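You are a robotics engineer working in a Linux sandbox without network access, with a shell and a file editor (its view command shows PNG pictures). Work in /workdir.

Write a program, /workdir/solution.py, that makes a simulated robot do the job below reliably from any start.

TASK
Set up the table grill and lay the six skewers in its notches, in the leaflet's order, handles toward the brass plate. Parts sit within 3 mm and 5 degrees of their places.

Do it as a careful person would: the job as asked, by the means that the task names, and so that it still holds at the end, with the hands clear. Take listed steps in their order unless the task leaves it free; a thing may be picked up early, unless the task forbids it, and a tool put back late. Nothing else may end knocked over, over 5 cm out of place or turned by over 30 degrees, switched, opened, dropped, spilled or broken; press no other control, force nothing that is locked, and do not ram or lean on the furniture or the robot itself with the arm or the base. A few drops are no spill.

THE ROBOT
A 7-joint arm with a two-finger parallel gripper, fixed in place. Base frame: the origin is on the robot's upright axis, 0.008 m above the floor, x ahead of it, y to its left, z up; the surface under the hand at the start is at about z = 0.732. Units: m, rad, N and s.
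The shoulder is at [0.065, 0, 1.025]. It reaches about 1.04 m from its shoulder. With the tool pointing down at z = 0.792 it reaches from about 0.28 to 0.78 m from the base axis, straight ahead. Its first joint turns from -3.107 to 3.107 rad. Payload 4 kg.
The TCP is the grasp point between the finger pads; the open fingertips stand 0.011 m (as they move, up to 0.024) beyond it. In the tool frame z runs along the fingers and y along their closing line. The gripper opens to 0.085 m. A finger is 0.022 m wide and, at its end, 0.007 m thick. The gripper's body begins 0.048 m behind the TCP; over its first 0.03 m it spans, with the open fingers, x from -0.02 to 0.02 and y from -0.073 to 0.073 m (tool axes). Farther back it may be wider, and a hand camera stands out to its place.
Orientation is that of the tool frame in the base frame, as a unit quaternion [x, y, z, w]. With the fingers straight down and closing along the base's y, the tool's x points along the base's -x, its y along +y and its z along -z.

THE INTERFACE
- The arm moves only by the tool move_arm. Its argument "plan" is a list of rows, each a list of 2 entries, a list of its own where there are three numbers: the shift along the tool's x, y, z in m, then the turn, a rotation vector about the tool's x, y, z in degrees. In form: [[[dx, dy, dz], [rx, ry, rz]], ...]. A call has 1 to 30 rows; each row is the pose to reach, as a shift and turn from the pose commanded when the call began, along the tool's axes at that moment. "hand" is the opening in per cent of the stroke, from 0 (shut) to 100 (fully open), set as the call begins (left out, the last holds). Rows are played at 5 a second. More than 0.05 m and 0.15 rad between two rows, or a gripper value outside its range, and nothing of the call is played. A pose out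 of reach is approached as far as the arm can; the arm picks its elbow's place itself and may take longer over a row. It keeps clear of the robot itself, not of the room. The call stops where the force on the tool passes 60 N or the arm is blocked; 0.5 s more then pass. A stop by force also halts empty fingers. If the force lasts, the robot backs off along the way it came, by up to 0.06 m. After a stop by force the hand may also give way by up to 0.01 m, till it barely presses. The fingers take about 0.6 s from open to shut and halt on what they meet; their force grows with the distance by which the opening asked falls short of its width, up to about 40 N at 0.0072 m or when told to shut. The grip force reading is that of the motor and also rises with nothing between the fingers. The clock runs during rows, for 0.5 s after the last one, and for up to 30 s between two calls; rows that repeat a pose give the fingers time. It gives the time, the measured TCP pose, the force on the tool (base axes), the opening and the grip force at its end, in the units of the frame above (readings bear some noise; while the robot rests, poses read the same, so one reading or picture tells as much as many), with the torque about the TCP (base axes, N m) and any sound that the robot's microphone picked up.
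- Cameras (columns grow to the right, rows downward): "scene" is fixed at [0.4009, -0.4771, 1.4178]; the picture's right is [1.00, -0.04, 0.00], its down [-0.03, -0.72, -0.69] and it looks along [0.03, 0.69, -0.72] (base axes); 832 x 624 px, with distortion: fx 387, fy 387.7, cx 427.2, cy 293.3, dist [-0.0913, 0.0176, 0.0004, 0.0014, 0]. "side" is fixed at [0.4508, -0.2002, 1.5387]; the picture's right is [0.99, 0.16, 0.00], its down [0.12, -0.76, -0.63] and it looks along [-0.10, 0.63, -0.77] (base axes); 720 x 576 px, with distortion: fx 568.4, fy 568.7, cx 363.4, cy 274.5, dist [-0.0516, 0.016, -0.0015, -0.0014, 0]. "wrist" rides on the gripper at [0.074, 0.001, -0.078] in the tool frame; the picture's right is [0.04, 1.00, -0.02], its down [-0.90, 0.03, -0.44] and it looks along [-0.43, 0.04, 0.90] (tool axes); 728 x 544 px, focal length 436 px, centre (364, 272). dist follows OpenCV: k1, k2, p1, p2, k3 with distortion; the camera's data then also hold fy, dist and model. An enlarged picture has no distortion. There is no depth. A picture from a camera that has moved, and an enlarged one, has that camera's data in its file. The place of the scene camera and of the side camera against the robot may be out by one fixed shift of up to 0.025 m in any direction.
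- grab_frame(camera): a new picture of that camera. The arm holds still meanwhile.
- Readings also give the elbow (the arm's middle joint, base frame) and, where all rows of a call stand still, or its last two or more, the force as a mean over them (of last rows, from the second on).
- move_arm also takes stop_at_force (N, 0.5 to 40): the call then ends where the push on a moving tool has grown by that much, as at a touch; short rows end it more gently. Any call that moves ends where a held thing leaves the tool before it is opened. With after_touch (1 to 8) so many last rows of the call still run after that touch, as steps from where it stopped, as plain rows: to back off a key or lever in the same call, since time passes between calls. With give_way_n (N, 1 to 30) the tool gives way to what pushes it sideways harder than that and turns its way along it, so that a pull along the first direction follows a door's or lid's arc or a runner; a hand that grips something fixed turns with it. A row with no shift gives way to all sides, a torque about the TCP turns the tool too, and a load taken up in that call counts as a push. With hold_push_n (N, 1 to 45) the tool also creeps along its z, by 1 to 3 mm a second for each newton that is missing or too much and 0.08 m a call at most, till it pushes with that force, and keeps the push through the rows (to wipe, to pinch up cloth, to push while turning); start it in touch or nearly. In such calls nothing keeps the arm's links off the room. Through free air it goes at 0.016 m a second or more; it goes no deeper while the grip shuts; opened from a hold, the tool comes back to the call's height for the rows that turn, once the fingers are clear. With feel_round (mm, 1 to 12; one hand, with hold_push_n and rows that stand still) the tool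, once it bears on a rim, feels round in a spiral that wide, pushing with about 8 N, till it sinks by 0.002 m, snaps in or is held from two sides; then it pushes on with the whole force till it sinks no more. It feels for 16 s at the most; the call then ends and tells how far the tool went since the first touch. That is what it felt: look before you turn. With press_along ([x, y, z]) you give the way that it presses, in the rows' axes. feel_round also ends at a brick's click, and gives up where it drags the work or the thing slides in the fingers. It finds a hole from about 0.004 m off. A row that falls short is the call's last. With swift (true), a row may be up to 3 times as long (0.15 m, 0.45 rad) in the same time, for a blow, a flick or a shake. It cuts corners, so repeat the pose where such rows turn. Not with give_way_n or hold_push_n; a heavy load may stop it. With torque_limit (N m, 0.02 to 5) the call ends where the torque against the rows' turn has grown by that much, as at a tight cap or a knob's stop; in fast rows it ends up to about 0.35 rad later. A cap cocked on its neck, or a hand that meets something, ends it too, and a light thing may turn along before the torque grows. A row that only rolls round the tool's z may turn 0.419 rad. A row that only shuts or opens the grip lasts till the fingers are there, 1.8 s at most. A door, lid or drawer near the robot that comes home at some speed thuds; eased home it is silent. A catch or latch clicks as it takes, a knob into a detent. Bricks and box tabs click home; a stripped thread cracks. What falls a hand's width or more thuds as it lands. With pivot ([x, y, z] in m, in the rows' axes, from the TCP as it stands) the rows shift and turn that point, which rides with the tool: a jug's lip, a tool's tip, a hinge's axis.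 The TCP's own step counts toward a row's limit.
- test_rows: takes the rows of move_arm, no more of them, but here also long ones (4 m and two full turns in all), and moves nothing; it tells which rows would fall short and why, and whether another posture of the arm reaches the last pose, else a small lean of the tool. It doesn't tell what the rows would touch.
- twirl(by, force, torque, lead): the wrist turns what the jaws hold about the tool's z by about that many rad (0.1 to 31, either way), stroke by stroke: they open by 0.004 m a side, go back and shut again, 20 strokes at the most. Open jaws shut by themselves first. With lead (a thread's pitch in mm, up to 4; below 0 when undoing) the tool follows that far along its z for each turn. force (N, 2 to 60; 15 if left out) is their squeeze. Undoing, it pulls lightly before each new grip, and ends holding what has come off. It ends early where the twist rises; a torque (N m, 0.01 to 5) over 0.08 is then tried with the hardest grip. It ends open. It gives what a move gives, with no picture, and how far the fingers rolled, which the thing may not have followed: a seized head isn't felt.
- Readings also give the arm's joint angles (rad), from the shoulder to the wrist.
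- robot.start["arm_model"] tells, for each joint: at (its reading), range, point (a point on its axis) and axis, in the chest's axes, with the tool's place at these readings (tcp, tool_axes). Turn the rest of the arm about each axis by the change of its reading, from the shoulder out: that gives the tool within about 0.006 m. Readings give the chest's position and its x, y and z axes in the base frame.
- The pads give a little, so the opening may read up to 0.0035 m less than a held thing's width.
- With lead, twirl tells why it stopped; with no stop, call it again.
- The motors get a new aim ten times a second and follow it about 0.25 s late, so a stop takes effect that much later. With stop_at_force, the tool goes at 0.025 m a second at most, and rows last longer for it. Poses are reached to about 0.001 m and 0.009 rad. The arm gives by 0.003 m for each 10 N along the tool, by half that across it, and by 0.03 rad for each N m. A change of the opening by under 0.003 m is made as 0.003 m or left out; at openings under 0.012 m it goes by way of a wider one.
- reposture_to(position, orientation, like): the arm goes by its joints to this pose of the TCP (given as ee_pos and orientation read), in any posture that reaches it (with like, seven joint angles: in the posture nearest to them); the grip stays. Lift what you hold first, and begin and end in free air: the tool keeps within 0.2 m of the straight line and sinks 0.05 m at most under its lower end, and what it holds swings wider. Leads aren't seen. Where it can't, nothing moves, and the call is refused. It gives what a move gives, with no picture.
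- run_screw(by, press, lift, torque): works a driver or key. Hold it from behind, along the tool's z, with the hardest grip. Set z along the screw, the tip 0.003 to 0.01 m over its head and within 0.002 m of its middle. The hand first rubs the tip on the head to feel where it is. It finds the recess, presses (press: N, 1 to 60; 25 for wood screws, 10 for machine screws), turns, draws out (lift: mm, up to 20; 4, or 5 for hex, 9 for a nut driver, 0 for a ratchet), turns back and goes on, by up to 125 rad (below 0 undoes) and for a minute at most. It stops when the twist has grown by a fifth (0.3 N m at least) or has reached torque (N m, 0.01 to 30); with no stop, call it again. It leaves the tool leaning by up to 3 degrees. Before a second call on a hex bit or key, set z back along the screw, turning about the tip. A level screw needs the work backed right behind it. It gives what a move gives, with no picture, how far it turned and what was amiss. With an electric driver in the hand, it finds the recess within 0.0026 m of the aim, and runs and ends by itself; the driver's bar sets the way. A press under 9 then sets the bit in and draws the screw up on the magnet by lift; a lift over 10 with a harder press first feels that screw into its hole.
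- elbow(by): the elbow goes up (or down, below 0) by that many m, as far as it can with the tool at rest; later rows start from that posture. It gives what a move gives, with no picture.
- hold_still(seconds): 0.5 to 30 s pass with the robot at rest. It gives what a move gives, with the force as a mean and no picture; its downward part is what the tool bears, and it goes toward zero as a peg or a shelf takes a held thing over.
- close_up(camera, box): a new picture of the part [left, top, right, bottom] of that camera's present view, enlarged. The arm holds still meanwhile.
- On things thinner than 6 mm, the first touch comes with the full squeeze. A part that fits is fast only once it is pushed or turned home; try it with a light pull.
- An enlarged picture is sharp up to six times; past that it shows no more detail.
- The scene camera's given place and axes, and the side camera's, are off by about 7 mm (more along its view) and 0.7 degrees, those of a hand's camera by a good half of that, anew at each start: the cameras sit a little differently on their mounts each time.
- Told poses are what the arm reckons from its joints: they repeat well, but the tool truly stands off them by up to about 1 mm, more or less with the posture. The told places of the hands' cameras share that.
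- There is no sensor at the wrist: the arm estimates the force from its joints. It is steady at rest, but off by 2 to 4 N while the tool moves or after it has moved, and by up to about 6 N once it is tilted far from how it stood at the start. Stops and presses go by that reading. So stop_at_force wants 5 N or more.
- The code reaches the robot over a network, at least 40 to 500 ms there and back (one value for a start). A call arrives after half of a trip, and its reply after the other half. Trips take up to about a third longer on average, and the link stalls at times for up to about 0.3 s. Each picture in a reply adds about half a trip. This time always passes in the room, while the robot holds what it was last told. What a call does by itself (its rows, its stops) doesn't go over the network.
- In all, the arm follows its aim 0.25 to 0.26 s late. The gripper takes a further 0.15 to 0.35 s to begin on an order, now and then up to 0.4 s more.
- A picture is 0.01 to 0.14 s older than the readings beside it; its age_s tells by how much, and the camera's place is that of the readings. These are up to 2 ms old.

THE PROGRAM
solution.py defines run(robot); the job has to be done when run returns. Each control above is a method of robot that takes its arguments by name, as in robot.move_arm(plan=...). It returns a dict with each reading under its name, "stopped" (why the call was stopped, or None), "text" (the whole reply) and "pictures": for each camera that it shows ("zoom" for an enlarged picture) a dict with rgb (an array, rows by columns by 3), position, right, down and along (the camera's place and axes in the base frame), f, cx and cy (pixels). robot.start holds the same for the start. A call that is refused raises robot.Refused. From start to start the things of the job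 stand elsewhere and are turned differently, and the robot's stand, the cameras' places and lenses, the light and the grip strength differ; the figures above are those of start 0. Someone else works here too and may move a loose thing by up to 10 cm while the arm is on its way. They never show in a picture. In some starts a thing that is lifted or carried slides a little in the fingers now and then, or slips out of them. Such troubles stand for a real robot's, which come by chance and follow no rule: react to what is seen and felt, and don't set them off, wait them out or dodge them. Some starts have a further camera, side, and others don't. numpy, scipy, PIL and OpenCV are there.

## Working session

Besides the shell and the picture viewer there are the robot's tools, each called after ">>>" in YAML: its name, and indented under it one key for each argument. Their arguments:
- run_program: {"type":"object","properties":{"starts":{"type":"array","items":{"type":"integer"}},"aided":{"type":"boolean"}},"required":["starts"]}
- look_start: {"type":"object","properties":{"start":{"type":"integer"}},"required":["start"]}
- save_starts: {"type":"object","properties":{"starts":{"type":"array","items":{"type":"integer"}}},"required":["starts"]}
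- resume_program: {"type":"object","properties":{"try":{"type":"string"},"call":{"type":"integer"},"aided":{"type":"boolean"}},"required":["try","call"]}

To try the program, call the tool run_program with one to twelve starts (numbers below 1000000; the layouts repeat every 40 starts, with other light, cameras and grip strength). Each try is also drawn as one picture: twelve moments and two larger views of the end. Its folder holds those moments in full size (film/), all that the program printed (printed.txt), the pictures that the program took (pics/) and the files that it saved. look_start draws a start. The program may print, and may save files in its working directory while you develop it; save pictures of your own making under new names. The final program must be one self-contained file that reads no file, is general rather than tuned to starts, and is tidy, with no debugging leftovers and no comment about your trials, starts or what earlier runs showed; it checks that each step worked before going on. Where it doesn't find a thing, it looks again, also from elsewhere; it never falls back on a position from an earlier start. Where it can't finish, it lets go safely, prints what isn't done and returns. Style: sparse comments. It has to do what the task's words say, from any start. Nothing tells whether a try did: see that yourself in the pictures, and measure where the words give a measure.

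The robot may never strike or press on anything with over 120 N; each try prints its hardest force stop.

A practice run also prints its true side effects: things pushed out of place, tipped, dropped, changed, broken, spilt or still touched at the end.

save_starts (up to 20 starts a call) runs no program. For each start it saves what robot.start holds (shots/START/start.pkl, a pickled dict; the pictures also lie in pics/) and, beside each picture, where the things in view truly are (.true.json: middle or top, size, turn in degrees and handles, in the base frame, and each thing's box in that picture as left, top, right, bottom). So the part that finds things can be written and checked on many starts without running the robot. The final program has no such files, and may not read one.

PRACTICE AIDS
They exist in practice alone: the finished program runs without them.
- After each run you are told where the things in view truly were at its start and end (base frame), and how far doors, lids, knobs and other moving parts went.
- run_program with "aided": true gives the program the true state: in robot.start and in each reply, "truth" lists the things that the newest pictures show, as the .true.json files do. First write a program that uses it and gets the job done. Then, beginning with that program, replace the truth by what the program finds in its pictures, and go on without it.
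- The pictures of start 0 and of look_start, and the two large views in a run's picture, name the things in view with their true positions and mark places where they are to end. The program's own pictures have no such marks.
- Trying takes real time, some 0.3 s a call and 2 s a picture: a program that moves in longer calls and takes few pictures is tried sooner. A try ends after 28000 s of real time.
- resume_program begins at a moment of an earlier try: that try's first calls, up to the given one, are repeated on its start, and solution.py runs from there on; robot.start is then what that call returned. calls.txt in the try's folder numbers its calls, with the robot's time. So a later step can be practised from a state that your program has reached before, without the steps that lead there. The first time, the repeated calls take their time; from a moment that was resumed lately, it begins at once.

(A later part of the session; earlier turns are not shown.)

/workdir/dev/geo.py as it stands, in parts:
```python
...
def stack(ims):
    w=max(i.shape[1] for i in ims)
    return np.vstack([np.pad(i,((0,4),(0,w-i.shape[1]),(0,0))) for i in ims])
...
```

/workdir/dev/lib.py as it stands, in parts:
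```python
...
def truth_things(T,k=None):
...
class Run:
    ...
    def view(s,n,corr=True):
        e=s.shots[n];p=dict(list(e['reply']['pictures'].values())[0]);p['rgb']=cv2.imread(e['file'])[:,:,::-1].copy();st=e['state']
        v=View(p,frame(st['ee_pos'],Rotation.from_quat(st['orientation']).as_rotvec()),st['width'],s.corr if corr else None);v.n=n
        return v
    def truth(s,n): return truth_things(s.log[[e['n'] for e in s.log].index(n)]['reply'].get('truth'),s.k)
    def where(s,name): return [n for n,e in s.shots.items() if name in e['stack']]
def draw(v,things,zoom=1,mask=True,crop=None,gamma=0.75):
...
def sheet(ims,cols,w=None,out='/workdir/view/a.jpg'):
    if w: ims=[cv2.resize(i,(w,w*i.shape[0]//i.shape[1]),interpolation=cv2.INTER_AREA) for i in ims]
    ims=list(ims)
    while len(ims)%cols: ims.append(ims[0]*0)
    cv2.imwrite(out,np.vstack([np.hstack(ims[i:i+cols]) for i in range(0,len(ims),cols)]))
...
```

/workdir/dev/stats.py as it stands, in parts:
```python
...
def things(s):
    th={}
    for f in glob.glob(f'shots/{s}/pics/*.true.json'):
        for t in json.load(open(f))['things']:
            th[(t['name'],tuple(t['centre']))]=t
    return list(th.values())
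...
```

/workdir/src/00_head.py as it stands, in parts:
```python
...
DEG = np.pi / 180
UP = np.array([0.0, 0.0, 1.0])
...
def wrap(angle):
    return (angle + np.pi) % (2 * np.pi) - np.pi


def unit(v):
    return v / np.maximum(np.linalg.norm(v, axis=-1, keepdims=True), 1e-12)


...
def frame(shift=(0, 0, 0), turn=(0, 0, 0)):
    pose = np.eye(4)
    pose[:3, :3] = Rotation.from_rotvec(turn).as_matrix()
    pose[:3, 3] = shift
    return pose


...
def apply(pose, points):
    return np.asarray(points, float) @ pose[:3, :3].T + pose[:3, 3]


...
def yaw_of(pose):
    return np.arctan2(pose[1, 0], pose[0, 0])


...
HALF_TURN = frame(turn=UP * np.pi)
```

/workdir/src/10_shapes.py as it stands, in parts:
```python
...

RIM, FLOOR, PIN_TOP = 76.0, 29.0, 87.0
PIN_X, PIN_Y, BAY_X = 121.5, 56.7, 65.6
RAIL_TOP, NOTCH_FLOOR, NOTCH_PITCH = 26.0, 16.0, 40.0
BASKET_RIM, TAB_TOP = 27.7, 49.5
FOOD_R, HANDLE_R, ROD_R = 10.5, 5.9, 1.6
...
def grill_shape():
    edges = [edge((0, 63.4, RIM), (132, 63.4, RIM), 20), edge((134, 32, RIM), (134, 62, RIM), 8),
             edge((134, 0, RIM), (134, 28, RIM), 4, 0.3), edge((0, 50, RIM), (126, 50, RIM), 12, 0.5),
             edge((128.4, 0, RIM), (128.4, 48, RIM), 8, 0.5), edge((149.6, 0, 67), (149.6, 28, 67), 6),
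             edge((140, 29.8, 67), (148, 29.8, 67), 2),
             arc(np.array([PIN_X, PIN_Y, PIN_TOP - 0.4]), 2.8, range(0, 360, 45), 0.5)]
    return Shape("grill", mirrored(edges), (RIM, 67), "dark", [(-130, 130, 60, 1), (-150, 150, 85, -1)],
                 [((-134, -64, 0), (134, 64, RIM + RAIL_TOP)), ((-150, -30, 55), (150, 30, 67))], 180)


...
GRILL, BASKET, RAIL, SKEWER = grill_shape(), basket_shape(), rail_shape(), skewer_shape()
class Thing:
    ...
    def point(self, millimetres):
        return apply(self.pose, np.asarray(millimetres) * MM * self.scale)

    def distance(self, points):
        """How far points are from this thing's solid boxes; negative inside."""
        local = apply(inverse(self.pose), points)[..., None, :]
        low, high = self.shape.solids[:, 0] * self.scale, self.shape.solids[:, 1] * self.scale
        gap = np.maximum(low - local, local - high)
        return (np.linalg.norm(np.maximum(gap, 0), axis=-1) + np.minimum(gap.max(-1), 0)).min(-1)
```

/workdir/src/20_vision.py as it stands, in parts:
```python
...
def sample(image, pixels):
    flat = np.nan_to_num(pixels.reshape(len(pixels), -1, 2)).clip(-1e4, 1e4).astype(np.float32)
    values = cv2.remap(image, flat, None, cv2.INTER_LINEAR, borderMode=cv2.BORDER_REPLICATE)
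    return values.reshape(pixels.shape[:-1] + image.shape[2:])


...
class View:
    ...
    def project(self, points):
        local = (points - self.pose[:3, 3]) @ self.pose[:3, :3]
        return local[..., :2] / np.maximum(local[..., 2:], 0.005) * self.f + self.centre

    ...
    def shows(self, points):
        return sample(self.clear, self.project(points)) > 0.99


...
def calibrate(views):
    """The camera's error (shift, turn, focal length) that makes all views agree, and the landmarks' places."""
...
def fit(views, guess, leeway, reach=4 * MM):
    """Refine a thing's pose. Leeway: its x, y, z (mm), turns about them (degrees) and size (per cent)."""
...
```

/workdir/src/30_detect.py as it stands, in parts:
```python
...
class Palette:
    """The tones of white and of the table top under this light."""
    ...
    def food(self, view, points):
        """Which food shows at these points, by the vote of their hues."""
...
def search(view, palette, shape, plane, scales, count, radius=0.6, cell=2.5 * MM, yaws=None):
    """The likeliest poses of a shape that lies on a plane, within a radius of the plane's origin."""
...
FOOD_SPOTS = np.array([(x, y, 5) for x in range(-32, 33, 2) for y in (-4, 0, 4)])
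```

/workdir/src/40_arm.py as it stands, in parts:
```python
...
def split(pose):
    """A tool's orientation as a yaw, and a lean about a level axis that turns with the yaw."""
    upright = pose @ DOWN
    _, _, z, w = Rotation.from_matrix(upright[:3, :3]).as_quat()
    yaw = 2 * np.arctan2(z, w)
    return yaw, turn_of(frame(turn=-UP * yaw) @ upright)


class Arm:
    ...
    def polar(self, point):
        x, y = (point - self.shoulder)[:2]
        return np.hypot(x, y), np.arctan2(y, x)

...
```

```bash
cd /workdir && cat dev/wrap.py dev/lib.py dev/collect.py dev/t_cal.py dev/t_det.py
```

```text
# ---- dev wrapper
import pickle as _pickle, time as _time, sys as _sys
_run = run
class _Log:
    def __init__(s, robot):
        s._r = robot; s.start = robot.start; s.Refused = robot.Refused; s.log = []; s.n = 0
        s._add('start', {}, robot.start)
    def _add(s, name, kw, r):
        f = _sys._getframe(2); st = []
        while f and f.f_code.co_name != 'run': st.append(f.f_code.co_name); f = f.f_back
        e = {k: v for k, v in r.items() if k != 'pictures'}
        e['pictures'] = {k: {a: b for a, b in v.items() if a != 'rgb'} for k, v in r.get('pictures', {}).items()}
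        s.log.append(dict(name=name, kw=kw, reply=e, stack=[x for x in st[::-1] if x[0] != '<'], n=s.n, t=_time.time()))
        if r.get('stopped') and 'stop_at_force' not in kw: print('  [%d] STOP' % s.n, r['stopped'], s.log[-1]['stack'][-4:])
        if 'sound' in r.get('text', '') or 'heard' in r.get('text', ''): print('  [%d]' % s.n, [l for l in r['text'].split('\n') if 'sound' in l or 'heard' in l])
    def __getattr__(s, name):
        def call(**kw):
            s.n += 1
            try: r = getattr(s._r, name)(**kw)
            except s.Refused as e: print('  [%d] REFUSED' % s.n, name, e); raise
            s._add(name, kw, r); return r
        return call
def dbg(*a): print('  [%d]' % _L.n, *a)
def run(robot):
    global _L
    _L = _Log(robot); t = _time.time(); c = _time.process_time()
    np.set_printoptions(suppress=True, linewidth=200)
    try: _run(_L)
    finally:
        _pickle.dump(_L.log, open('log.pkl', 'wb'))
        print('real %.0f s, cpu %.0f s' % (_time.time() - t, _time.process_time() - c))
import sys,pickle,time,json,glob,os
for f in sorted(glob.glob('/workdir/src/*.py')): exec(compile(open(f).read(),f,'exec'))
np.set_printoptions(suppress=True,linewidth=200)
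def dbg(*a): print(*a)
def truth_things(T,k=None):
    out=[]
    for t in T or []:
        n=t['name']
        sh=GRILL if n=='table grill' else BASKET if 'basket' in n else RAIL if 'rail' in n else SKEWER if 'skewer' in n else None
        if sh is None: continue
        if sh is SKEWER: P=frame(t['centre'],UP*(t['yaw']+90)*DEG)@frame((0.0252*k,0,0))
        else: P=frame([*t['centre'][:2],t['foot_top_z'][0]],UP*t['yaw']*DEG)
        out.append(Thing(sh,P,k,kind=n.split()[0] if sh is SKEWER else None));out[-1].tilt=t['tilt'];out[-1].raw=t
    return out
class Run:
    def __init__(s,d):
        if not os.path.isdir(str(d)): d=glob.glob('/workdir/runs/%03d_*'%int(d))[0]
        s.d=d;s.log=pickle.load(open(d+'/log.pkl','rb'))
        files=sorted(f for f in glob.glob(d+'/pics/*.png') if not os.path.basename(f).startswith('000'))
        s.shots={};st=None;s.k=s.z=None
        for e in s.log:
            if 'ee_pos' in e['reply']: st=e['reply']
            for t in e['reply'].get('truth') or []:
                if t['name']=='table grill' and s.k is None: s.k=t['size'][0]/0.3;s.z=t['foot_top_z'][0]
            if e['name'] in('grab_frame','close_up'):
                s.shots[e['n']]=dict(e,state=st,file=files[len(s.shots)] if len(s.shots)<len(files) else None)
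        s.corr=None
        if os.path.exists(d+'/corr.npy'): s.corr=np.load(d+'/corr.npy')
    def view(s,n,corr=True):
        e=s.shots[n];p=dict(list(e['reply']['pictures'].values())[0]);p['rgb']=cv2.imread(e['file'])[:,:,::-1].copy();st=e['state']
        v=View(p,frame(st['ee_pos'],Rotation.from_quat(st['orientation']).as_rotvec()),st['width'],s.corr if corr else None);v.n=n
        return v
    def truth(s,n): return truth_things(s.log[[e['n'] for e in s.log].index(n)]['reply'].get('truth'),s.k)
    def where(s,name): return [n for n,e in s.shots.items() if name in e['stack']]
def draw(v,things,zoom=1,mask=True,crop=None,gamma=0.75):
    im=(255*(v.rgb[:,:,::-1]/255)**gamma).astype(np.uint8)
    if mask: cv2.drawContours(im,cv2.findContours(v.clear.astype(np.uint8),cv2.RETR_LIST,cv2.CHAIN_APPROX_SIMPLE)[0],-1,(255,128,0),1)
    im=cv2.resize(im,None,fx=zoom,fy=zoom,interpolation=cv2.INTER_CUBIC)
    for j,t in enumerate(things):
        P=apply(t.pose,t.shape.points*t.scale);T=t.shape.tangents@t.pose[:3,:3].T
        P=P+unit(np.cross(T,P-v.pose[:3,3]))*(t.shape.radius*t.scale)[:,None]
        for u in (v.project(P)+0.5)*zoom-0.5:
            if np.abs(u).max()<1e4: cv2.circle(im,tuple(np.round(u*16).astype(int)),16,[(0,255,0),(0,0,255),(255,0,255),(0,255,255)][j%4],-1,cv2.LINE_AA,4)
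    if crop is not None:
        u=(v.project(crop[0])*zoom).astype(int);w,h=crop[1:]
        x=np.clip(u[0]-w//2,0,im.shape[1]-w);y=np.clip(u[1]-h//2,0,im.shape[0]-h);im=im[y:y+h,x:x+w].copy()
    cv2.putText(im,str(getattr(v,'n','')),(5,22),0,0.7,(0,255,255),2)
    return im
def sheet(ims,cols,w=None,out='/workdir/view/a.jpg'):
    if w: ims=[cv2.resize(i,(w,w*i.shape[0]//i.shape[1]),interpolation=cv2.INTER_AREA) for i in ims]
    ims=list(ims)
    while len(ims)%cols: ims.append(ims[0]*0)
    cv2.imwrite(out,np.vstack([np.hstack(ims[i:i+cols]) for i in range(0,len(ims),cols)]))
def err(a,t):
    d=inverse(t.pose)@a.pose;y=wrap(yaw_of(d)*360/a.shape.turns)*a.shape.turns/360
    return np.r_[d[:3,3]*1e3,y/DEG]

def run(robot):
    arm=Arm(robot);T=robot.start['truth']
    g=[t for t in T if t['name']=='table grill'][0];c=np.array(g['centre']);z=g['foot_top_z'][0];c[2]=z
    arm.unfold();print(arm.joints,arm.reply['clock'])
    r,az=arm.polar(c)
    def survey():
        for d in (-28,0,28):
            e=arm.shoulder+(r-0.04)*heading(az+d*DEG);e[2]=z+0.52
            arm.travel(arm.with_camera_at(e,arm.facing(e,0,20*DEG)),z+0.2,r);arm.look()
    def calib():
        for tw,lean,off in ((150,15,(-0.17,0.05,0.32)),(90,0,(0.0,0.1,0.33)),(0,30,(0.04,0,0.33)),(0,5,(0.07,0,0.30)),(-90,0,(0.0,-0.1,0.33)),(-150,25,(-0.12,-0.13,0.32))):
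            e=c+off[0]*heading(az)+off[1]*heading(az+np.pi/2)+UP*off[2]
            t=arm.with_camera_at(e,arm.facing(c,tw*DEG,lean*DEG))
            arm.travel(t,z+0.2,r);arm.look()
            if apart(t,arm.pose)[0]>0.002: print('short',tw,apart(t,arm.pose),arm.joints)
    def close():
        for nm in ('notched rail','mince skewer','chicken skewer','pepper skewer'):
            t=[t for t in T if t['name']==nm][0];p=np.array(t['centre'])
            arm.travel(arm.with_camera_at(p+UP*0.27,arm.facing(p,0,(15 if 'rail' in nm else 20)*DEG)),z+0.2,r);arm.look()
    survey();calib();close();print(arm.joints)
exec(open('dev/lib.py').read())
def fingers(V):
    v=r.view(V[3].n);v.tones=np.median([w.tones for w in V],axis=0).astype(np.float32)*0.5+0.5*np.mean([w.tones for w in V],axis=0).astype(np.float32)
    h=42.6;E=[];v.clear[:]=1
    for sy in(1,-1):
        E+=[edge((-5,sy*h,11),(5,sy*h,11),10),edge((11,sy*(h+7),-8),(11,sy*(h+7),4),10),edge((9.8,sy*(h+1.5),9),(9.8,sy*(h+5.5),9),6)]
    sh=Shape('f',np.vstack(E),(),'',[],[],0)
    f=fit([v],Thing(sh,v.tool,1),(5,5,5,0,0,0,0),2e-3)
    return ((inverse(v.tool)@f.pose)[:3,3]*1e3).round(2),round(f.support,2)
for d in sorted(glob.glob(sys.argv[1])):
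    r=Run(d)
    if not r.shots: continue
    V=[r.view(n,False) for n in r.where('survey')+r.where('calib')]
    t=time.time();C,P=calibrate(V);np.save(d+'/corr.npy',C);t=time.time()-t;r.corr=C
    g=[t for t in r.truth(0) if t.shape is GRILL][0]
    f=fit(V[3:],g,(10,10,10,0,0,3,5))
    bs=[fit(V,t,(10,10,10,0,0,3,5)) for t in r.truth(0) if t.shape in (BASKET,RAIL)]
    print(d[5:],len(P),(C*1e3).round(1),'%.1fs'%t,err(f,g).round(1),'k%+.3f'%(f.scale/r.k-1),*fingers(V),[(round(float(b.place[2]-r.z)*1e3,1),round(float(b.scale/r.k-1),3)) for b in bs])
import sys,pickle,time,json;sys.path.insert(0,'dev')
for f in ('00_head','10_shapes','20_vision','30_detect'): exec(open(f'src/{f}.py').read())
from stats import things
def truth_things(T):
    g=[t for t in T if t['name']=='table grill'][0];k=g['size'][0]/0.3;z=g['foot_top_z'][0];out=[]
    for t in T:
        n=t['name']
        sh=GRILL if n=='table grill' else BASKET if 'basket' in n else RAIL if 'rail' in n else SKEWER if 'skewer' in n else None
        if sh is None: continue
        if sh is SKEWER: P=frame(t['centre'],UP*(t['yaw']+90)*DEG)@frame((0.0252*k,0,0))
        else: P=frame([*t['centre'][:2],t['foot_top_z'][0]],UP*t['yaw']*DEG)
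        out.append(Thing(sh,P,k,kind=n.split()[0] if sh is SKEWER else None))
    return out,k,z
if __name__=='__main__':
  for s in map(int,sys.argv[1:]):
    d=pickle.load(open(f'shots/{s}/start.pkl','rb'));TT,k,z=truth_things(things(s))
    v=View(d['pictures']['wrist'],frame(d['ee_pos'],Rotation.from_quat(d['orientation']).as_rotvec()),d['width'],None)
    pal=Palette([v],z);print('start',s,pal.white.round(2),pal.wood.round(2))
    for sh in (GRILL,BASKET,RAIL,SKEWER):
        t0=time.time()
        F=search(v,pal,sh,frame([d['ee_pos'][0]+0.15,d['ee_pos'][1],z+(0.014 if sh is SKEWER else 0)]),[k],8 if sh is SKEWER else 3)
        o=''
        for f in F:
            g=fit([v],f,(20,20,0,0,0,10,2))
            t=min([t for t in TT if t.shape is sh],key=lambda t:np.linalg.norm(t.place-g.place))
            ok=np.linalg.norm(t.place-g.place)<0.018 and abs(wrap((yaw_of(t.pose)-yaw_of(g.pose))*360/sh.turns))<0.2
            kd=pal.food(v,g.point(FOOD_SPOTS)) if sh is SKEWER else ''
            o+=' %s%.2f/%.2f/%.1f%s'%('+' if ok else 'x',f.support,g.support,g.seen,'' if sh is not SKEWER else ('' if kd==t.kind and ok else '('+str(kd)[0]+')'))
        print('  ',sh.name,sum(v.shows(apply(t.pose,t.shape.points*k)).mean()>0.75 for t in TT if t.shape is sh),o,'%.1fs'%(time.time()-t0))
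```

View /workdir/start0/pics/000_side.png

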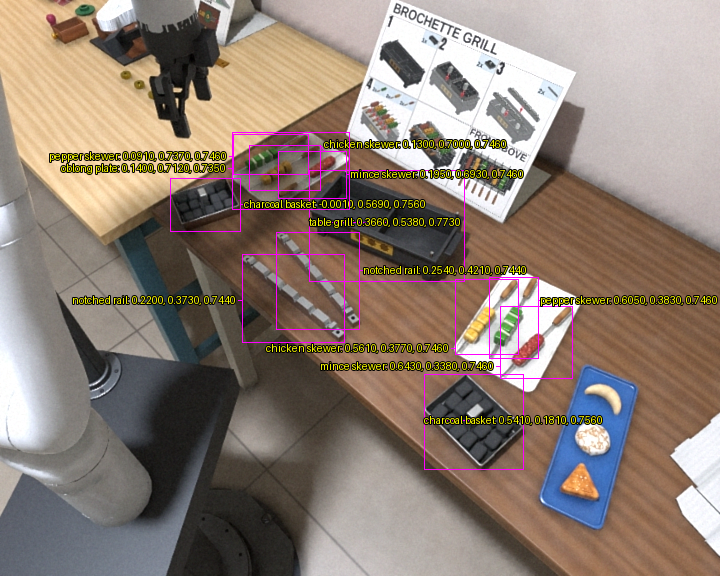

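```bash
cd /workdir && cat > /tmp/v.py <<'E'
exec(open('dev/lib.py').read())
r=Run('runs/005_start6')
V=[r.view(n) for n in r.shots]
sheet([draw(v,[]) for v in V[:12]],4,480)
print(r.log[0]['reply']['truth'])
E
python /tmp/v.py
```

```text
[{'name': 'table grill', 'centre': [0.646, 0.078, 0.784], 'size': [0.283, 0.121, 0.082], 'yaw': 83.0, 'tilt': 0, 'foot_top_z': [0.743, 0.825]}, {'name': 'charcoal basket', 'centre': [0.433, 0.337, 0.766], 'size': [0.115, 0.091, 0.047], 'yaw': -82.0, 'tilt': 0, 'foot_top_z': [0.743, 0.79]}, {'name': 'charcoal basket', 'centre': [0.449, -0.232, 0.766], 'size': [0.115, 0.091, 0.047], 'yaw': 116.0, 'tilt': 0, 'foot_top_z': [0.743, 0.79]}, {'name': 'notched rail', 'centre': [0.482, 0.127, 0.755], 'size': [0.247, 0.013, 0.025], 'yaw': -93.0, 'tilt': 0, 'foot_top_z': [0.743, 0.767]}, {'name': 'notched rail', 'centre': [0.415, 0.06, 0.755], 'size': [0.247, 0.013, 0.025], 'yaw': -82.0, 'tilt': 0, 'foot_top_z': [0.743, 0.767]}, {'name': 'mince skewer', 'centre': [0.632, 0.326, 0.757], 'size': [0.02, 0.191, 0.02], 'yaw': -66.0, 'tilt': 0, 'foot_top_z': [0.747, 0.767]}, {'name': 'chicken skewer', 'centre': [0.643, -0.275, 0.757], 'size': [0.02, 0.191, 0.02], 'yaw': -100.0, 'tilt': 0, 'foot_top_z': [0.747, 0.767]}, {'name': 'pepper skewer', 'centre': [0.622, 0.407, 0.757], 'size': [0.02, 0.191, 0.02], 'yaw': 100.0, 'tilt': 0, 'foot_top_z': [0.747, 0.767]}, {'name': 'mince skewer', 'centre': [0.661, -0.224, 0.757], 'size': [0.02, 0.191, 0.02], 'yaw': -91.0, 'tilt': 0, 'foot_top_z': [0.747, 0.767]}, {'name': 'chicken skewer', 'centre': [0.686, -0.188, 0.757], 'size': [0.02, 0.191, 0.02], 'yaw': -89.0, 'tilt': 0, 'foot_top_z': [0.747, 0.767]}, {'name': 'pepper skewer', 'centre': [0.636, 0.375, 0.757], 'size': [0.02, 0.191, 0.02], 'yaw': -80.0, 'tilt':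 0, 'foot_top_z': [0.747, 0.767]}, {'name': 'oblong plate', 'centre': [0.668, -0.227, 0.746], 'size': [0.154, 0.217, 0.006], 'yaw': -100.0, 'tilt': 0, 'foot_top_z': [0.743, 0.749]}]
```

View /workdir/view/a.jpg

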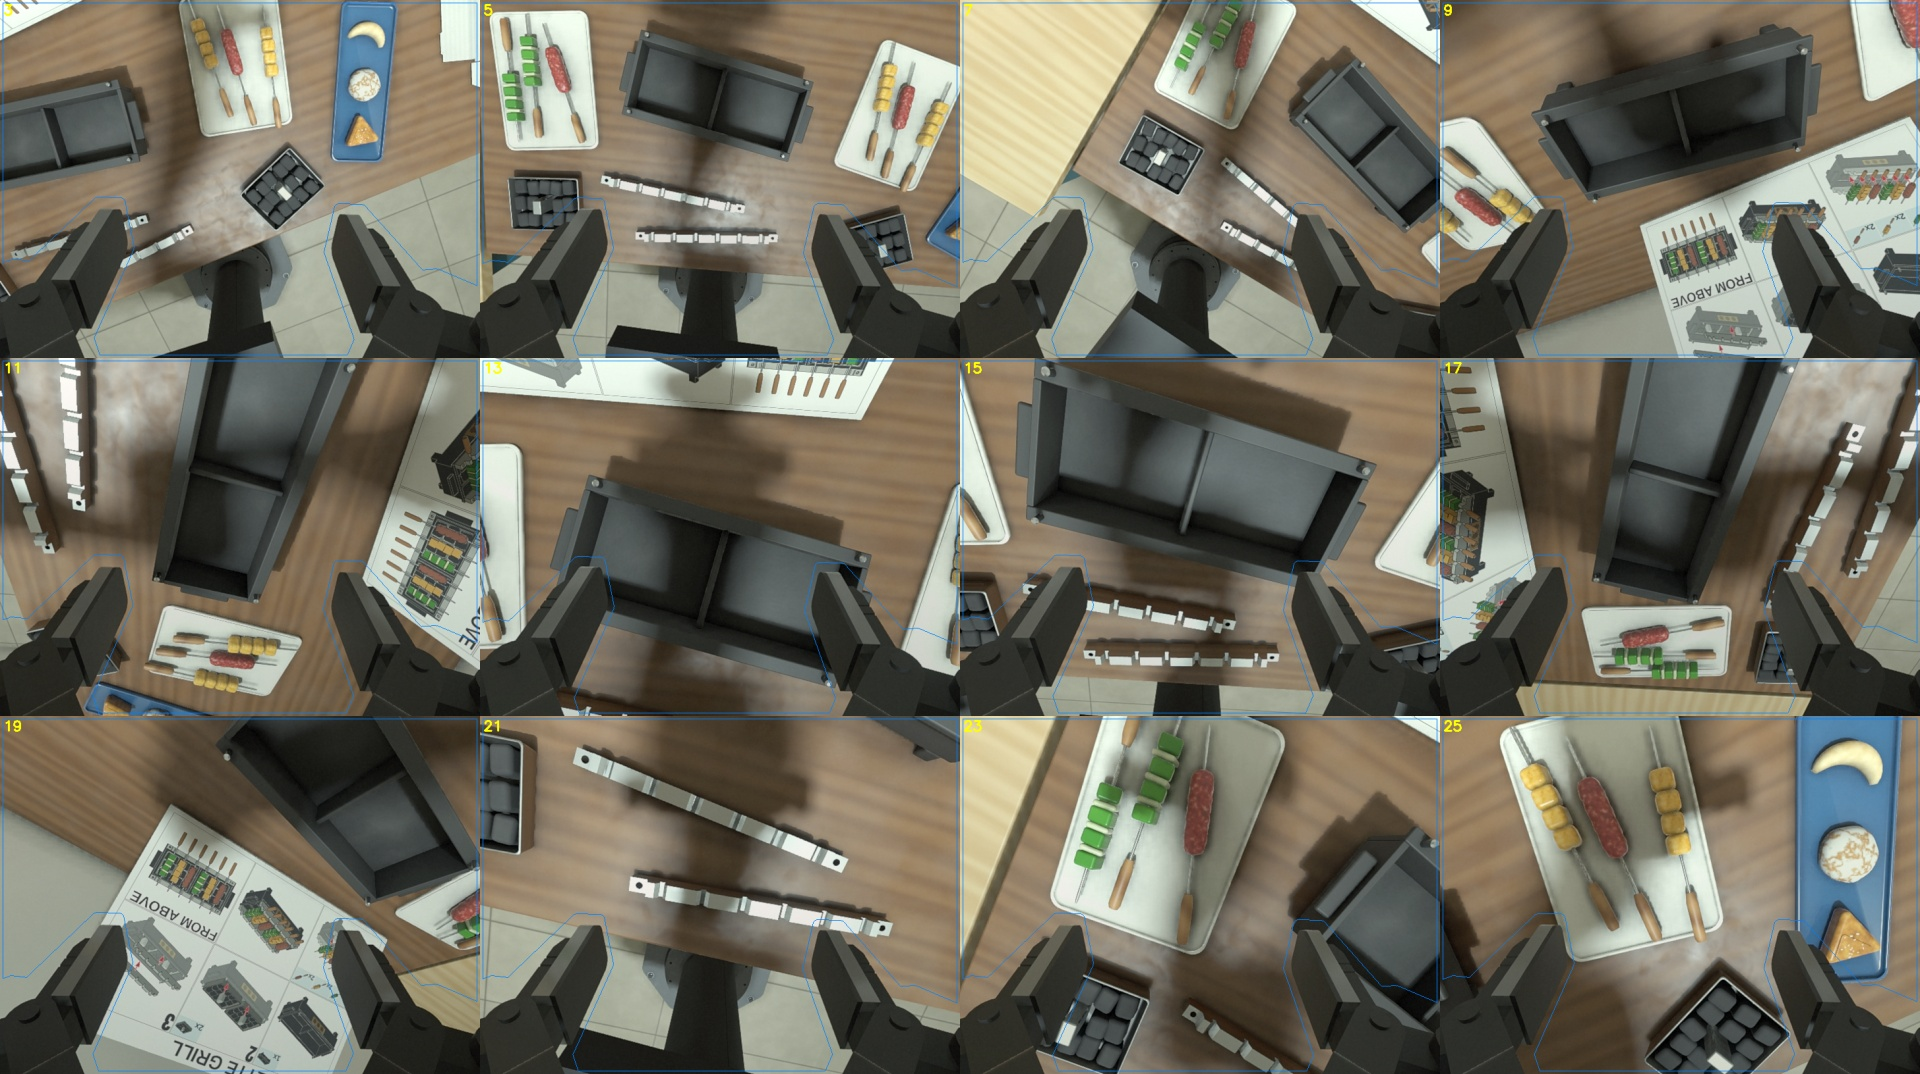

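```bash
cd /workdir && python - <<'E'
s=open('src/10_shapes.py').read()
s=s.replace("RIM, FLOOR, PIN_TOP = 76.0, 29.0, 87.0","RIM, FLOOR, PIN_TOP = 75.0, 28.0, 86.5")
s=s.replace("PIN_X, PIN_Y, BAY_X = 121.5, 56.7, 65.6","PIN_X, PIN_Y, BAY_X = 121.7, 56.9, 65.7")
s=s.replace("BASKET_RIM, TAB_TOP = 27.7, 49.5","BASKET_RIM, TAB_TOP = 26.2, 49.7")
s=s.replace("63.4, RIM","63.5, RIM").replace("(134, 32","(134.3, 32").replace("(134, 62","(134.3, 62").replace("(134, 0, RIM), (134, 28","(134.3, 0, RIM), (134.3, 28")
s=s.replace("(0, 50, RIM), (126, 50, RIM)","(0, 50.1, RIM), (126, 50.1, RIM)").replace("128.4","128.7").replace("149.6, 0, 67","149.4, 0, 66").replace("149.6, 28, 67","149.4, 28, 66").replace("29.8, 67","29.8, 66").replace("(RIM, 67)","(RIM, 66)")
s=s.replace("PIN_TOP - 0.4]), 2.8","PIN_TOP - 0.5]), 2.9").replace("46.8, B","46.9, B").replace("(59.8,","(59.9,")
open('src/10_shapes.py','w').write(s)
E
cat > dev/t_det2.py <<'E'
exec(open('dev/lib.py').read())
shapes=[globals()[x.upper()] for x in sys.argv[2].split(',')]
for d in sorted(glob.glob(sys.argv[1])):
    r=Run(d)
    if not r.shots: continue
    TT={}
    for e in r.log:
        for t in truth_things(e['reply'].get('truth'),r.k): TT[tuple(np.round(t.place,2))]=t
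    TT=list(TT.values());k,z=r.k,r.z
    V=[r.view(n) for n in r.where('survey')+r.where('close')]
    pal=Palette(V[:3],z);print(d,pal.white.round(2),pal.wood.round(2))
    for sh in shapes:
      for v in V:
        t0=time.time()
        F=search(v,pal,sh,frame([*v.pose[:2,3],z+(0.014 if sh is SKEWER else 0)]),[k],8 if sh is SKEWER else 3)
        o=''
        for f in F:
            g=fit([v],f,(20,20,0,0,0,10,0))
            t=min([t for t in TT if t.shape is sh],key=lambda t:np.linalg.norm(t.place-g.place))
            ok=np.linalg.norm(t.place-g.place)<0.008 and abs(wrap((yaw_of(t.pose)-yaw_of(g.pose))*360/sh.turns))<0.2
            kd=pal.food(v,g.point(FOOD_SPOTS)) if sh is SKEWER else ''
            o+=' %s%.2f/%.2f/%.1f%s'%('+' if ok else 'x',f.support,g.support,g.seen,'' if sh is not SKEWER else ('' if kd==t.kind and ok else '('+str(kd)[0]+')'))
        print('  ',v.n,sh.name,sum(v.shows(apply(t.pose,t.shape.points*k)).mean()>0.75 for t in TT if t.shape is sh),o.replace('0.','.'),'%.1fs'%(time.time()-t0))
E
python dev/t_cal.py 'runs/005_*'; python dev/t_det2.py 'runs/005_*[68]' skewer,rail
```

```text
005_start22 145 [ 0.2 -0.7 -1.4  3.5  2.3 -5.3 -2.7] 2.2s [-1.3 -0.  -1.   0.3] k+0.006 [-0.14 -0.14 -0.29] 0.91 [(1.0, 0.004), (0.3, 0.005), (-0.0, 0.003), (0.3, 0.002)]
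005_start37 484 [ 2.8 -2.7  5.2 -2.8  0.5 -0.8  4.9] 3.4s [-0.1  1.  -2.1  0.2] k+0.006 [ 0.54 -0.13 -0.95] 0.93 [(-0.5, 0.002), (-0.0, -0.001), (-1.0, 0.005), (-1.1, 0.005)]
005_start6 121 [ 0.9  1.7 -1.6  4.3 -7.4 -0.7  1.3] 1.8s [ 0.7 -0.5 -1.4  0.2] k+0.004 [-0.2   0.5   0.35] 0.93 [(-0.2, 0.001), (-0.7, 0.004), (-0.5, 0.004), (-1.0, 0.003)]
005_start8 185 [ 1.7 -0.6  8.9  3.6  2.2 -6.3  3.3] 1.4s [ 0.5  0.3 -0.5 -0.5] k+0.005 [ 0.11  0.18 -0.78] 0.96 [(0.7, 0.008), (0.0, 0.007), (-0.2, 0.002), (-0.1, 0.002)]
005_start9 500 [-1.9 -1.  -5.5  8.5 -2.7  0.5  0.8] 3.7s [-0.8 -0.1 -1.3  0.2] k+0.003 [-0.23  0.15 -0.49] 0.93 [(-0.5, 0.004), (0.1, 0.002), (-0.9, 0.005), (-0.7, 0.004)]
runs/005_start6 [ 5.39 -0.06  0.07] [4.71 0.17 0.28]
   3 skewer 3  +.79/.82/1.0 +.78/.82/1.0 +.77/.82/1.0 x.38/.42/1.0(N) x.37/.41/.9(N) x.37/.36/1.0(N) x.36/.34/1.0(N) x.36/.34/1.0(N) 0.5s
   5 skewer 6  +.75/.82/1.0 +.69/.70/1.0 +.68/.76/1.0 +.59/.71/1.0 +.56/.68/1.0 +.56/.70/1.0 x.43/.40/1.0(p) x.36/.57/1.0(N) 0.5s
   7 skewer 2  +.71/.80/1.0 +.60/.78/.9 x.54/.52/1.0(p) x.33/.53/1.0(N) x.33/.42/.7(p) x.33/.44/.9(p) x.30/.28/1.0(m) x.30/.50/.8(m) 0.5s
   21 skewer 0  x.36/.44/1.0(N) x.35/.46/.9(N) x.34/.49/1.0(N) x.33/.49/1.0(N) x.33/.49/1.0(N) x.33/.44/1.0(N) x.32/.51/1.0(N) x.32/.53/1.0(N) 0.2s
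   23 skewer 3  +.74/.75/1.0 +.63/.76/1.0 +.52/.59/.7 x.34/.24/1.0(p) x.32/.41/.8(p) x.32/.26/.9(m) x.31/.23/1.0(m) x.30/.29/1.0(p) 0.2s
   25 skewer 3  +.75/.69/1.0 +.73/.76/1.0 +.72/.81/1.0 x.37/.38/1.0(N) x.37/.37/.9(c) x.37/.46/.9(c) x.36/.41/1.0(N) x.35/.33/1.0(N) 0.2s
   27 skewer 3  +.71/.71/1.0 +.71/.68/1.0 +.68/.72/1.0 x.35/.37/1.0(p) x.33/.28/1.0(p) x.32/.35/1.0(p) x.29/.22/1.0(m) x.29/.50/1.0(m) 0.2s
   3 rail 0  x.36/.39/.8 x.35/.31/1.0 x.33/.54/.8 0.4s
   5 rail 2  +.56/.81/1.0 +.44/.83/1.0 x.37/.49/1.0 0.4s
   7 rail 0  x.34/.43/.9 +.33/.85/.6 x.32/.66/.7 0.5s
   21 rail 2  +.71/.87/1.0 x.53/.53/1.0 x.52/.50/1.0 0.2s
   23 rail 0  +.32/.87/.5 x.29/.57/.6 x.28/.43/.8 0.2s
   25 rail 0  x.26/.35/.8 x.25/.34/.7 x.25/.40/.7 0.2s
   27 rail 0  x.29/.31/.8 x.28/.30/1.0 x.27/.24/.8 0.2s
runs/005_start8 [ 5.39  0.01 -0.01] [4.61 0.21 0.27]
   3 skewer 4  +.74/.85/1.0 +.71/.84/1.0 +.70/.81/.9 x.51/.52/.9(c) +.43/.52/.8 x.37/.46/1.0(p) x.37/.48/1.0(N) x.35/.38/1.0(N) 0.6s
   5 skewer 6  +.68/.75/1.0 +.65/.77/1.0 +.64/.80/.9 +.63/.81/1.0 +.61/.76/1.0 +.47/.72/1.0 x.38/.44/1.0(c) x.37/.47/1.0(p) 0.5s
   7 skewer 4  +.74/.87/1.0 +.74/.86/1.0 +.68/.82/1.0 +.47/.59/.8 +.46/.59/.8 x.34/.54/1.0(N) x.32/.56/1.0(c) x.31/.45/1.0(p) 0.6s
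   21 skewer 0  x.36/.49/1.0(N) x.36/.63/1.0(N) x.35/.55/1.0(N) x.35/.47/1.0(N) x.34/.55/1.0(N) x.32/.52/.5(N) x.32/.50/1.0(N) x.31/.50/1.0(N) 0.2s
   23 skewer 3  +.75/.83/1.0 +.71/.81/1.0 +.63/.74/1.0 x.30/.38/1.0(m) x.29/.47/1.0(c) x.29/.43/1.0(m) x.27/.38/1.0(m) x.24/.47/1.0(c) 0.2s
   25 skewer 3  +.69/.78/1.0 +.65/.77/1.0 +.63/.71/1.0 x.38/.53/.8(N) x.37/.38/.9(N) x.35/.30/.9(N) x.33/.41/1.0(c) x.32/.37/1.0(c) 0.3s
   27 skewer 3  +.71/.73/1.0 +.65/.76/1.0 +.54/.69/.8 x.37/.47/.9(p) x.37/.40/1.0(p) x.35/.40/1.0(c) x.34/.38/.5(N) x.32/.64/.8(c) 0.2s
   3 rail 1  +.50/.92/1.0 x.41/.76/.8 +.40/.93/.6 0.7s
   5 rail 2  +.52/.90/1.0 +.43/.89/1.0 x.33/.54/1.0 0.5s
   7 rail 0  x.36/.38/1.0 x.34/.35/1.0 x.34/.40/1.0 0.6s
   21 rail 2  +.76/.86/1.0 +.56/.88/1.0 x.53/.50/1.0 0.2s
   23 rail 0  x.30/.33/.8 x.29/.38/.7 x.24/.35/.8 0.3s
   25 rail 0  x.30/.29/1.0 x.26/.27/.9 x.25/.28/.8 0.2s
   27 rail 0  +.27/.94/.4 x.22/.21/.8 x.21/.20/.7 0.2s
```

```bash
cd /workdir && cat dev/stats.py | head -30; cat > /tmp/r.py <<'E'
exec(open('dev/lib.py').read())
sys.path.insert(0,'dev')
from stats import things
for s in range(40):
    T=things(s);g=[t for t in T if t['name']=='table grill'][0];k=g['size'][0]/.3
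    TT=truth_things(T,k);G=[t for t in TT if t.shape is GRILL][0]
    d=pickle.load(open(f'shots/{s}/start.pkl','rb'))
    class R: start=d
    arm=Arm(R)
    def need(P,x,h,lams): return np.array([np.linalg.norm(apply(P,[x+0.33*np.sin(l),0,h+0.33*np.cos(l)])-arm.shoulder) for l in lams])
    L=np.arange(-45,46,2)*DEG
    rail=max(need(G.pose@frame((0,y*k,.075*k)),0,0.005+0.015,[0])[0] for y in(.057,-.057))
    rail2=max(need(G.pose@frame((0,y*k,.075*k)),0,0.005+0.015,L[13:-13]).min() for y in(.057,-.057))
    w=0;w0=0
    for t in TT:
        if t.shape is SKEWER:
            for fl in (np.eye(4),frame((-.05*k,0,0))@HALF_TURN):
                for x in (-.1,.1):
                    P=G.pose@frame((x*k,0,.0926*k),UP*np.pi/2)
                    n=np.maximum(need(P,-.095*k,0.01,L),need(t.pose@fl,-.095*k,0.01,L))
                    if n.min()>w: w=n.min();l=L[n.argmin()]/DEG
    r,az=arm.polar(G.place)
    print(s,'r %.2f az %.0f rel %.0f reach %.3f rail %.3f %.3f skewer %.3f %d'%(r,az/DEG,wrap(yaw_of(G.pose)-az+np.pi/2)/DEG,arm.reach,rail,rail2,w,l))
E
python /tmp/r.py
```

```text
import pickle,json,glob,os,numpy as np,cv2
def things(s):
    th={}
    for f in glob.glob(f'shots/{s}/pics/*.true.json'):
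        for t in json.load(open(f))['things']:
            th[(t['name'],tuple(t['centre']))]=t
    return list(th.values())
if __name__=='__main__':
  S=np.array([0.06,0])
  for s in range(40):
    T=things(s)
    g=[t for t in T if t['name']=='table grill'][0]
    c=np.array(g['centre'][:2]);az=np.degrees(np.arctan2(*(c-S)[::-1]))
    def pol(t):
        d=np.array(t['centre'][:2])-S;return '%.2f/%+3.0f'%(np.linalg.norm(d),np.degrees(np.arctan2(d[1],d[0]))-az)
    hr=[]
    for t in T:
        if 'skewer' in t['name']:
            y=np.radians(t['yaw']);h=np.array(t['centre'][:2])-0.072*np.array([-np.sin(y),np.cos(y)])
            hr.append(np.linalg.norm(h-S))
    L=[t for t in T if 'leaflet' in t['name']]
    print(s,'az%4.0f r%.2f rel%4.0f sz%.3f z%.3f'%(az,np.linalg.norm(c-S),(g['yaw']-az+90+180)%360-180,g['size'][0],g['foot_top_z'][0]),'B',*[pol(t) for t in T if 'basket' in t['name']],'R',*[pol(t) for t in T if 'rail' in t['name']],'Hmax %.2f'%max(hr),len(hr),'L',*[pol(t) for t in L],max(t.get('tilt',0) for t in T), set(t['name'] for t in T if not any(k in t['name'] for k in('skewer','grill','rail','basket','oblong'))) or '')
0 r 0.62 az 60 rel 9 reach 0.720 rail 0.685 0.676 skewer 0.691 23
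1 r 0.63 az 38 rel -10 reach 0.720 rail 0.694 0.681 skewer 0.698 21
2 r 0.61 az 44 rel -26 reach 0.720 rail 0.671 0.632 skewer 0.691 21
3 r 0.67 az 44 rel -15 reach 0.720 rail 0.734 0.713 skewer 0.710 14
4 r 0.52 az 48 rel 8 reach 0.720 rail 0.592 0.584 skewer 0.594 21
5 r 0.58 az 44 rel 177 reach 0.720 rail 0.647 0.646 skewer 0.643 9
6 r 0.59 az 8 rel 165 reach 0.720 rail 0.658 0.639 skewer 0.683 7
7 r 0.64 az 46 rel -28 reach 0.720 rail 0.697 0.656 skewer 0.710 19
8 r 0.51 az -4 rel 33 reach 0.720 rail 0.573 0.525 skewer 0.602 21
9 r 0.52 az 16 rel 134 reach 0.720 rail 0.571 0.503 skewer 0.648 5
10 r 0.65 az 62 rel 11 reach 0.720 rail 0.721 0.707 skewer 0.730 23
11 r 0.70 az 54 rel 14 reach 0.720 rail 0.763 0.744 skewer 0.738 14
12 r 0.53 az 51 rel -5 reach 0.720 rail 0.611 0.607 skewer 0.607 23
13 r 0.56 az 44 rel -24 reach 0.720 rail 0.621 0.587 skewer 0.623 17
14 r 0.70 az 61 rel -33 reach 0.720 rail 0.759 0.709 skewer 0.761 14
15 r 0.52 az 56 rel -13 reach 0.720 rail 0.591 0.576 skewer 0.625 29
16 r 0.57 az 47 rel 19 reach 0.720 rail 0.635 0.609 skewer 0.660 23
17 r 0.68 az 34 rel 0 reach 0.720 rail 0.747 0.747 skewer 0.722 19
18 r 0.68 az -8 rel 179 reach 0.720 rail 0.749 0.749 skewer 0.738 11
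19 r 0.59 az 59 rel 28 reach 0.720 rail 0.656 0.614 skewer 0.676 19
20 r 0.60 az 42 rel 180 reach 0.720 rail 0.665 0.665 skewer 0.700 3
21 r 0.55 az 34 rel -18 reach 0.720 rail 0.623 0.598 skewer 0.602 14
22 r 0.46 az 28 rel 23 reach 0.720 rail 0.532 0.502 skewer 0.587 31
23 r 0.63 az 41 rel -174 reach 0.720 rail 0.700 0.694 skewer 0.714 7
24 r 0.56 az 40 rel -21 reach 0.720 rail 0.627 0.598 skewer 0.621 17
25 r 0.59 az 55 rel -2 reach 0.720 rail 0.661 0.660 skewer 0.615 14
26 r 0.53 az 34 rel -17 reach 0.720 rail 0.601 0.578 skewer 0.592 17
27 r 0.59 az -9 rel 179 reach 0.720 rail 0.661 0.661 skewer 0.667 9
28 r 0.62 az 56 rel 5 reach 0.720 rail 0.691 0.688 skewer 0.651 17
29 r 0.68 az 42 rel 4 reach 0.720 rail 0.745 0.742 skewer 0.708 17
30 r 0.61 az 45 rel -17 reach 0.720 rail 0.683 0.660 skewer 0.692 23
31 r 0.65 az 65 rel -20 reach 0.720 rail 0.715 0.686 skewer 0.715 19
32 r 0.66 az 42 rel -18 reach 0.720 rail 0.728 0.703 skewer 0.747 25
33 r 0.62 az 58 rel -21 reach 0.720 rail 0.682 0.652 skewer 0.691 21
34 r 0.61 az 66 rel 3 reach 0.720 rail 0.674 0.673 skewer 0.646 19
35 r 0.67 az 67 rel -13 reach 0.720 rail 0.737 0.720 skewer 0.726 19
36 r 0.60 az 34 rel -1 reach 0.720 rail 0.667 0.667 skewer 0.620 14
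37 r 0.55 az 47 rel 16 reach 0.720 rail 0.615 0.594 skewer 0.614 19
38 r 0.63 az 37 rel -171 reach 0.720 rail 0.695 0.685 skewer 0.711 7
39 r 0.61 az 53 rel 15 reach 0.720 rail 0.675 0.654 skewer 0.717 29
```

```bash
cd /workdir && cat > /tmp/v.py <<'E'
exec(open('dev/lib.py').read())
ims=[]
for d in ('6','9','22','37'):
    r=Run('runs/005_start'+d)
    V=[r.view(n,False) for n in r.where('survey')+r.where('calib')]
    C,P=calibrate(V)
    g=[t for t in r.truth(0) if t.shape is GRILL][0]
    Q=P[(P[:,2]>r.z+0.015)&(g.distance(P)>0.02)&(np.linalg.norm((P-g.place)[:,:2],axis=1)<0.55)]
    rng=np.random.default_rng(0);best=[]
    for _ in range(3000):
        a,b,c=Q[rng.choice(len(Q),3,False)];n=unit(np.cross(b-a,c-a))
        if 0.2<abs(n[2])<0.9:
            i=Q[np.abs((Q-a)@n)<0.002]
            if len(i)>len(best): best=i
    c=best.mean(0);n=np.linalg.svd(best-c)[2][2];n*=np.sign(n[2]);x=unit(np.cross(UP,n))
    print(d,len(P),len(Q),len(best),n,c)
    L=np.eye(4);L[:3,:3]=np.c_[x,np.cross(n,x),n];L[:3,3]=c
    grid=apply(L,np.stack(np.meshgrid(np.arange(-.24,.24,.0005),np.arange(.2,-.12,-.0005),[0]),-1)[:,:,0])
    v=max(V,key=lambda v:v.shows(grid[::10,::10]).mean())
    ims.append(sample(v.rgb,v.project(grid))[:,:,::-1])
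sheet(ims,2,900)
E
python /tmp/v.py
```

```text
6 121 102 89 [-0.86170438 -0.07795404  0.5013868 ] [0.85785796 0.05556938 0.80268177]
9 500 453 393 [-0.85998383 -0.10073715  0.50027977] [0.75143491 0.19891588 0.8262403 ]
22 145 114 85 [-0.75014188 -0.43534343  0.49775822] [0.68268138 0.29499849 0.79658872]
37 484 441 405 [-0.54608941 -0.67111452  0.50138973] [0.59862413 0.49923554 0.80887987]
```

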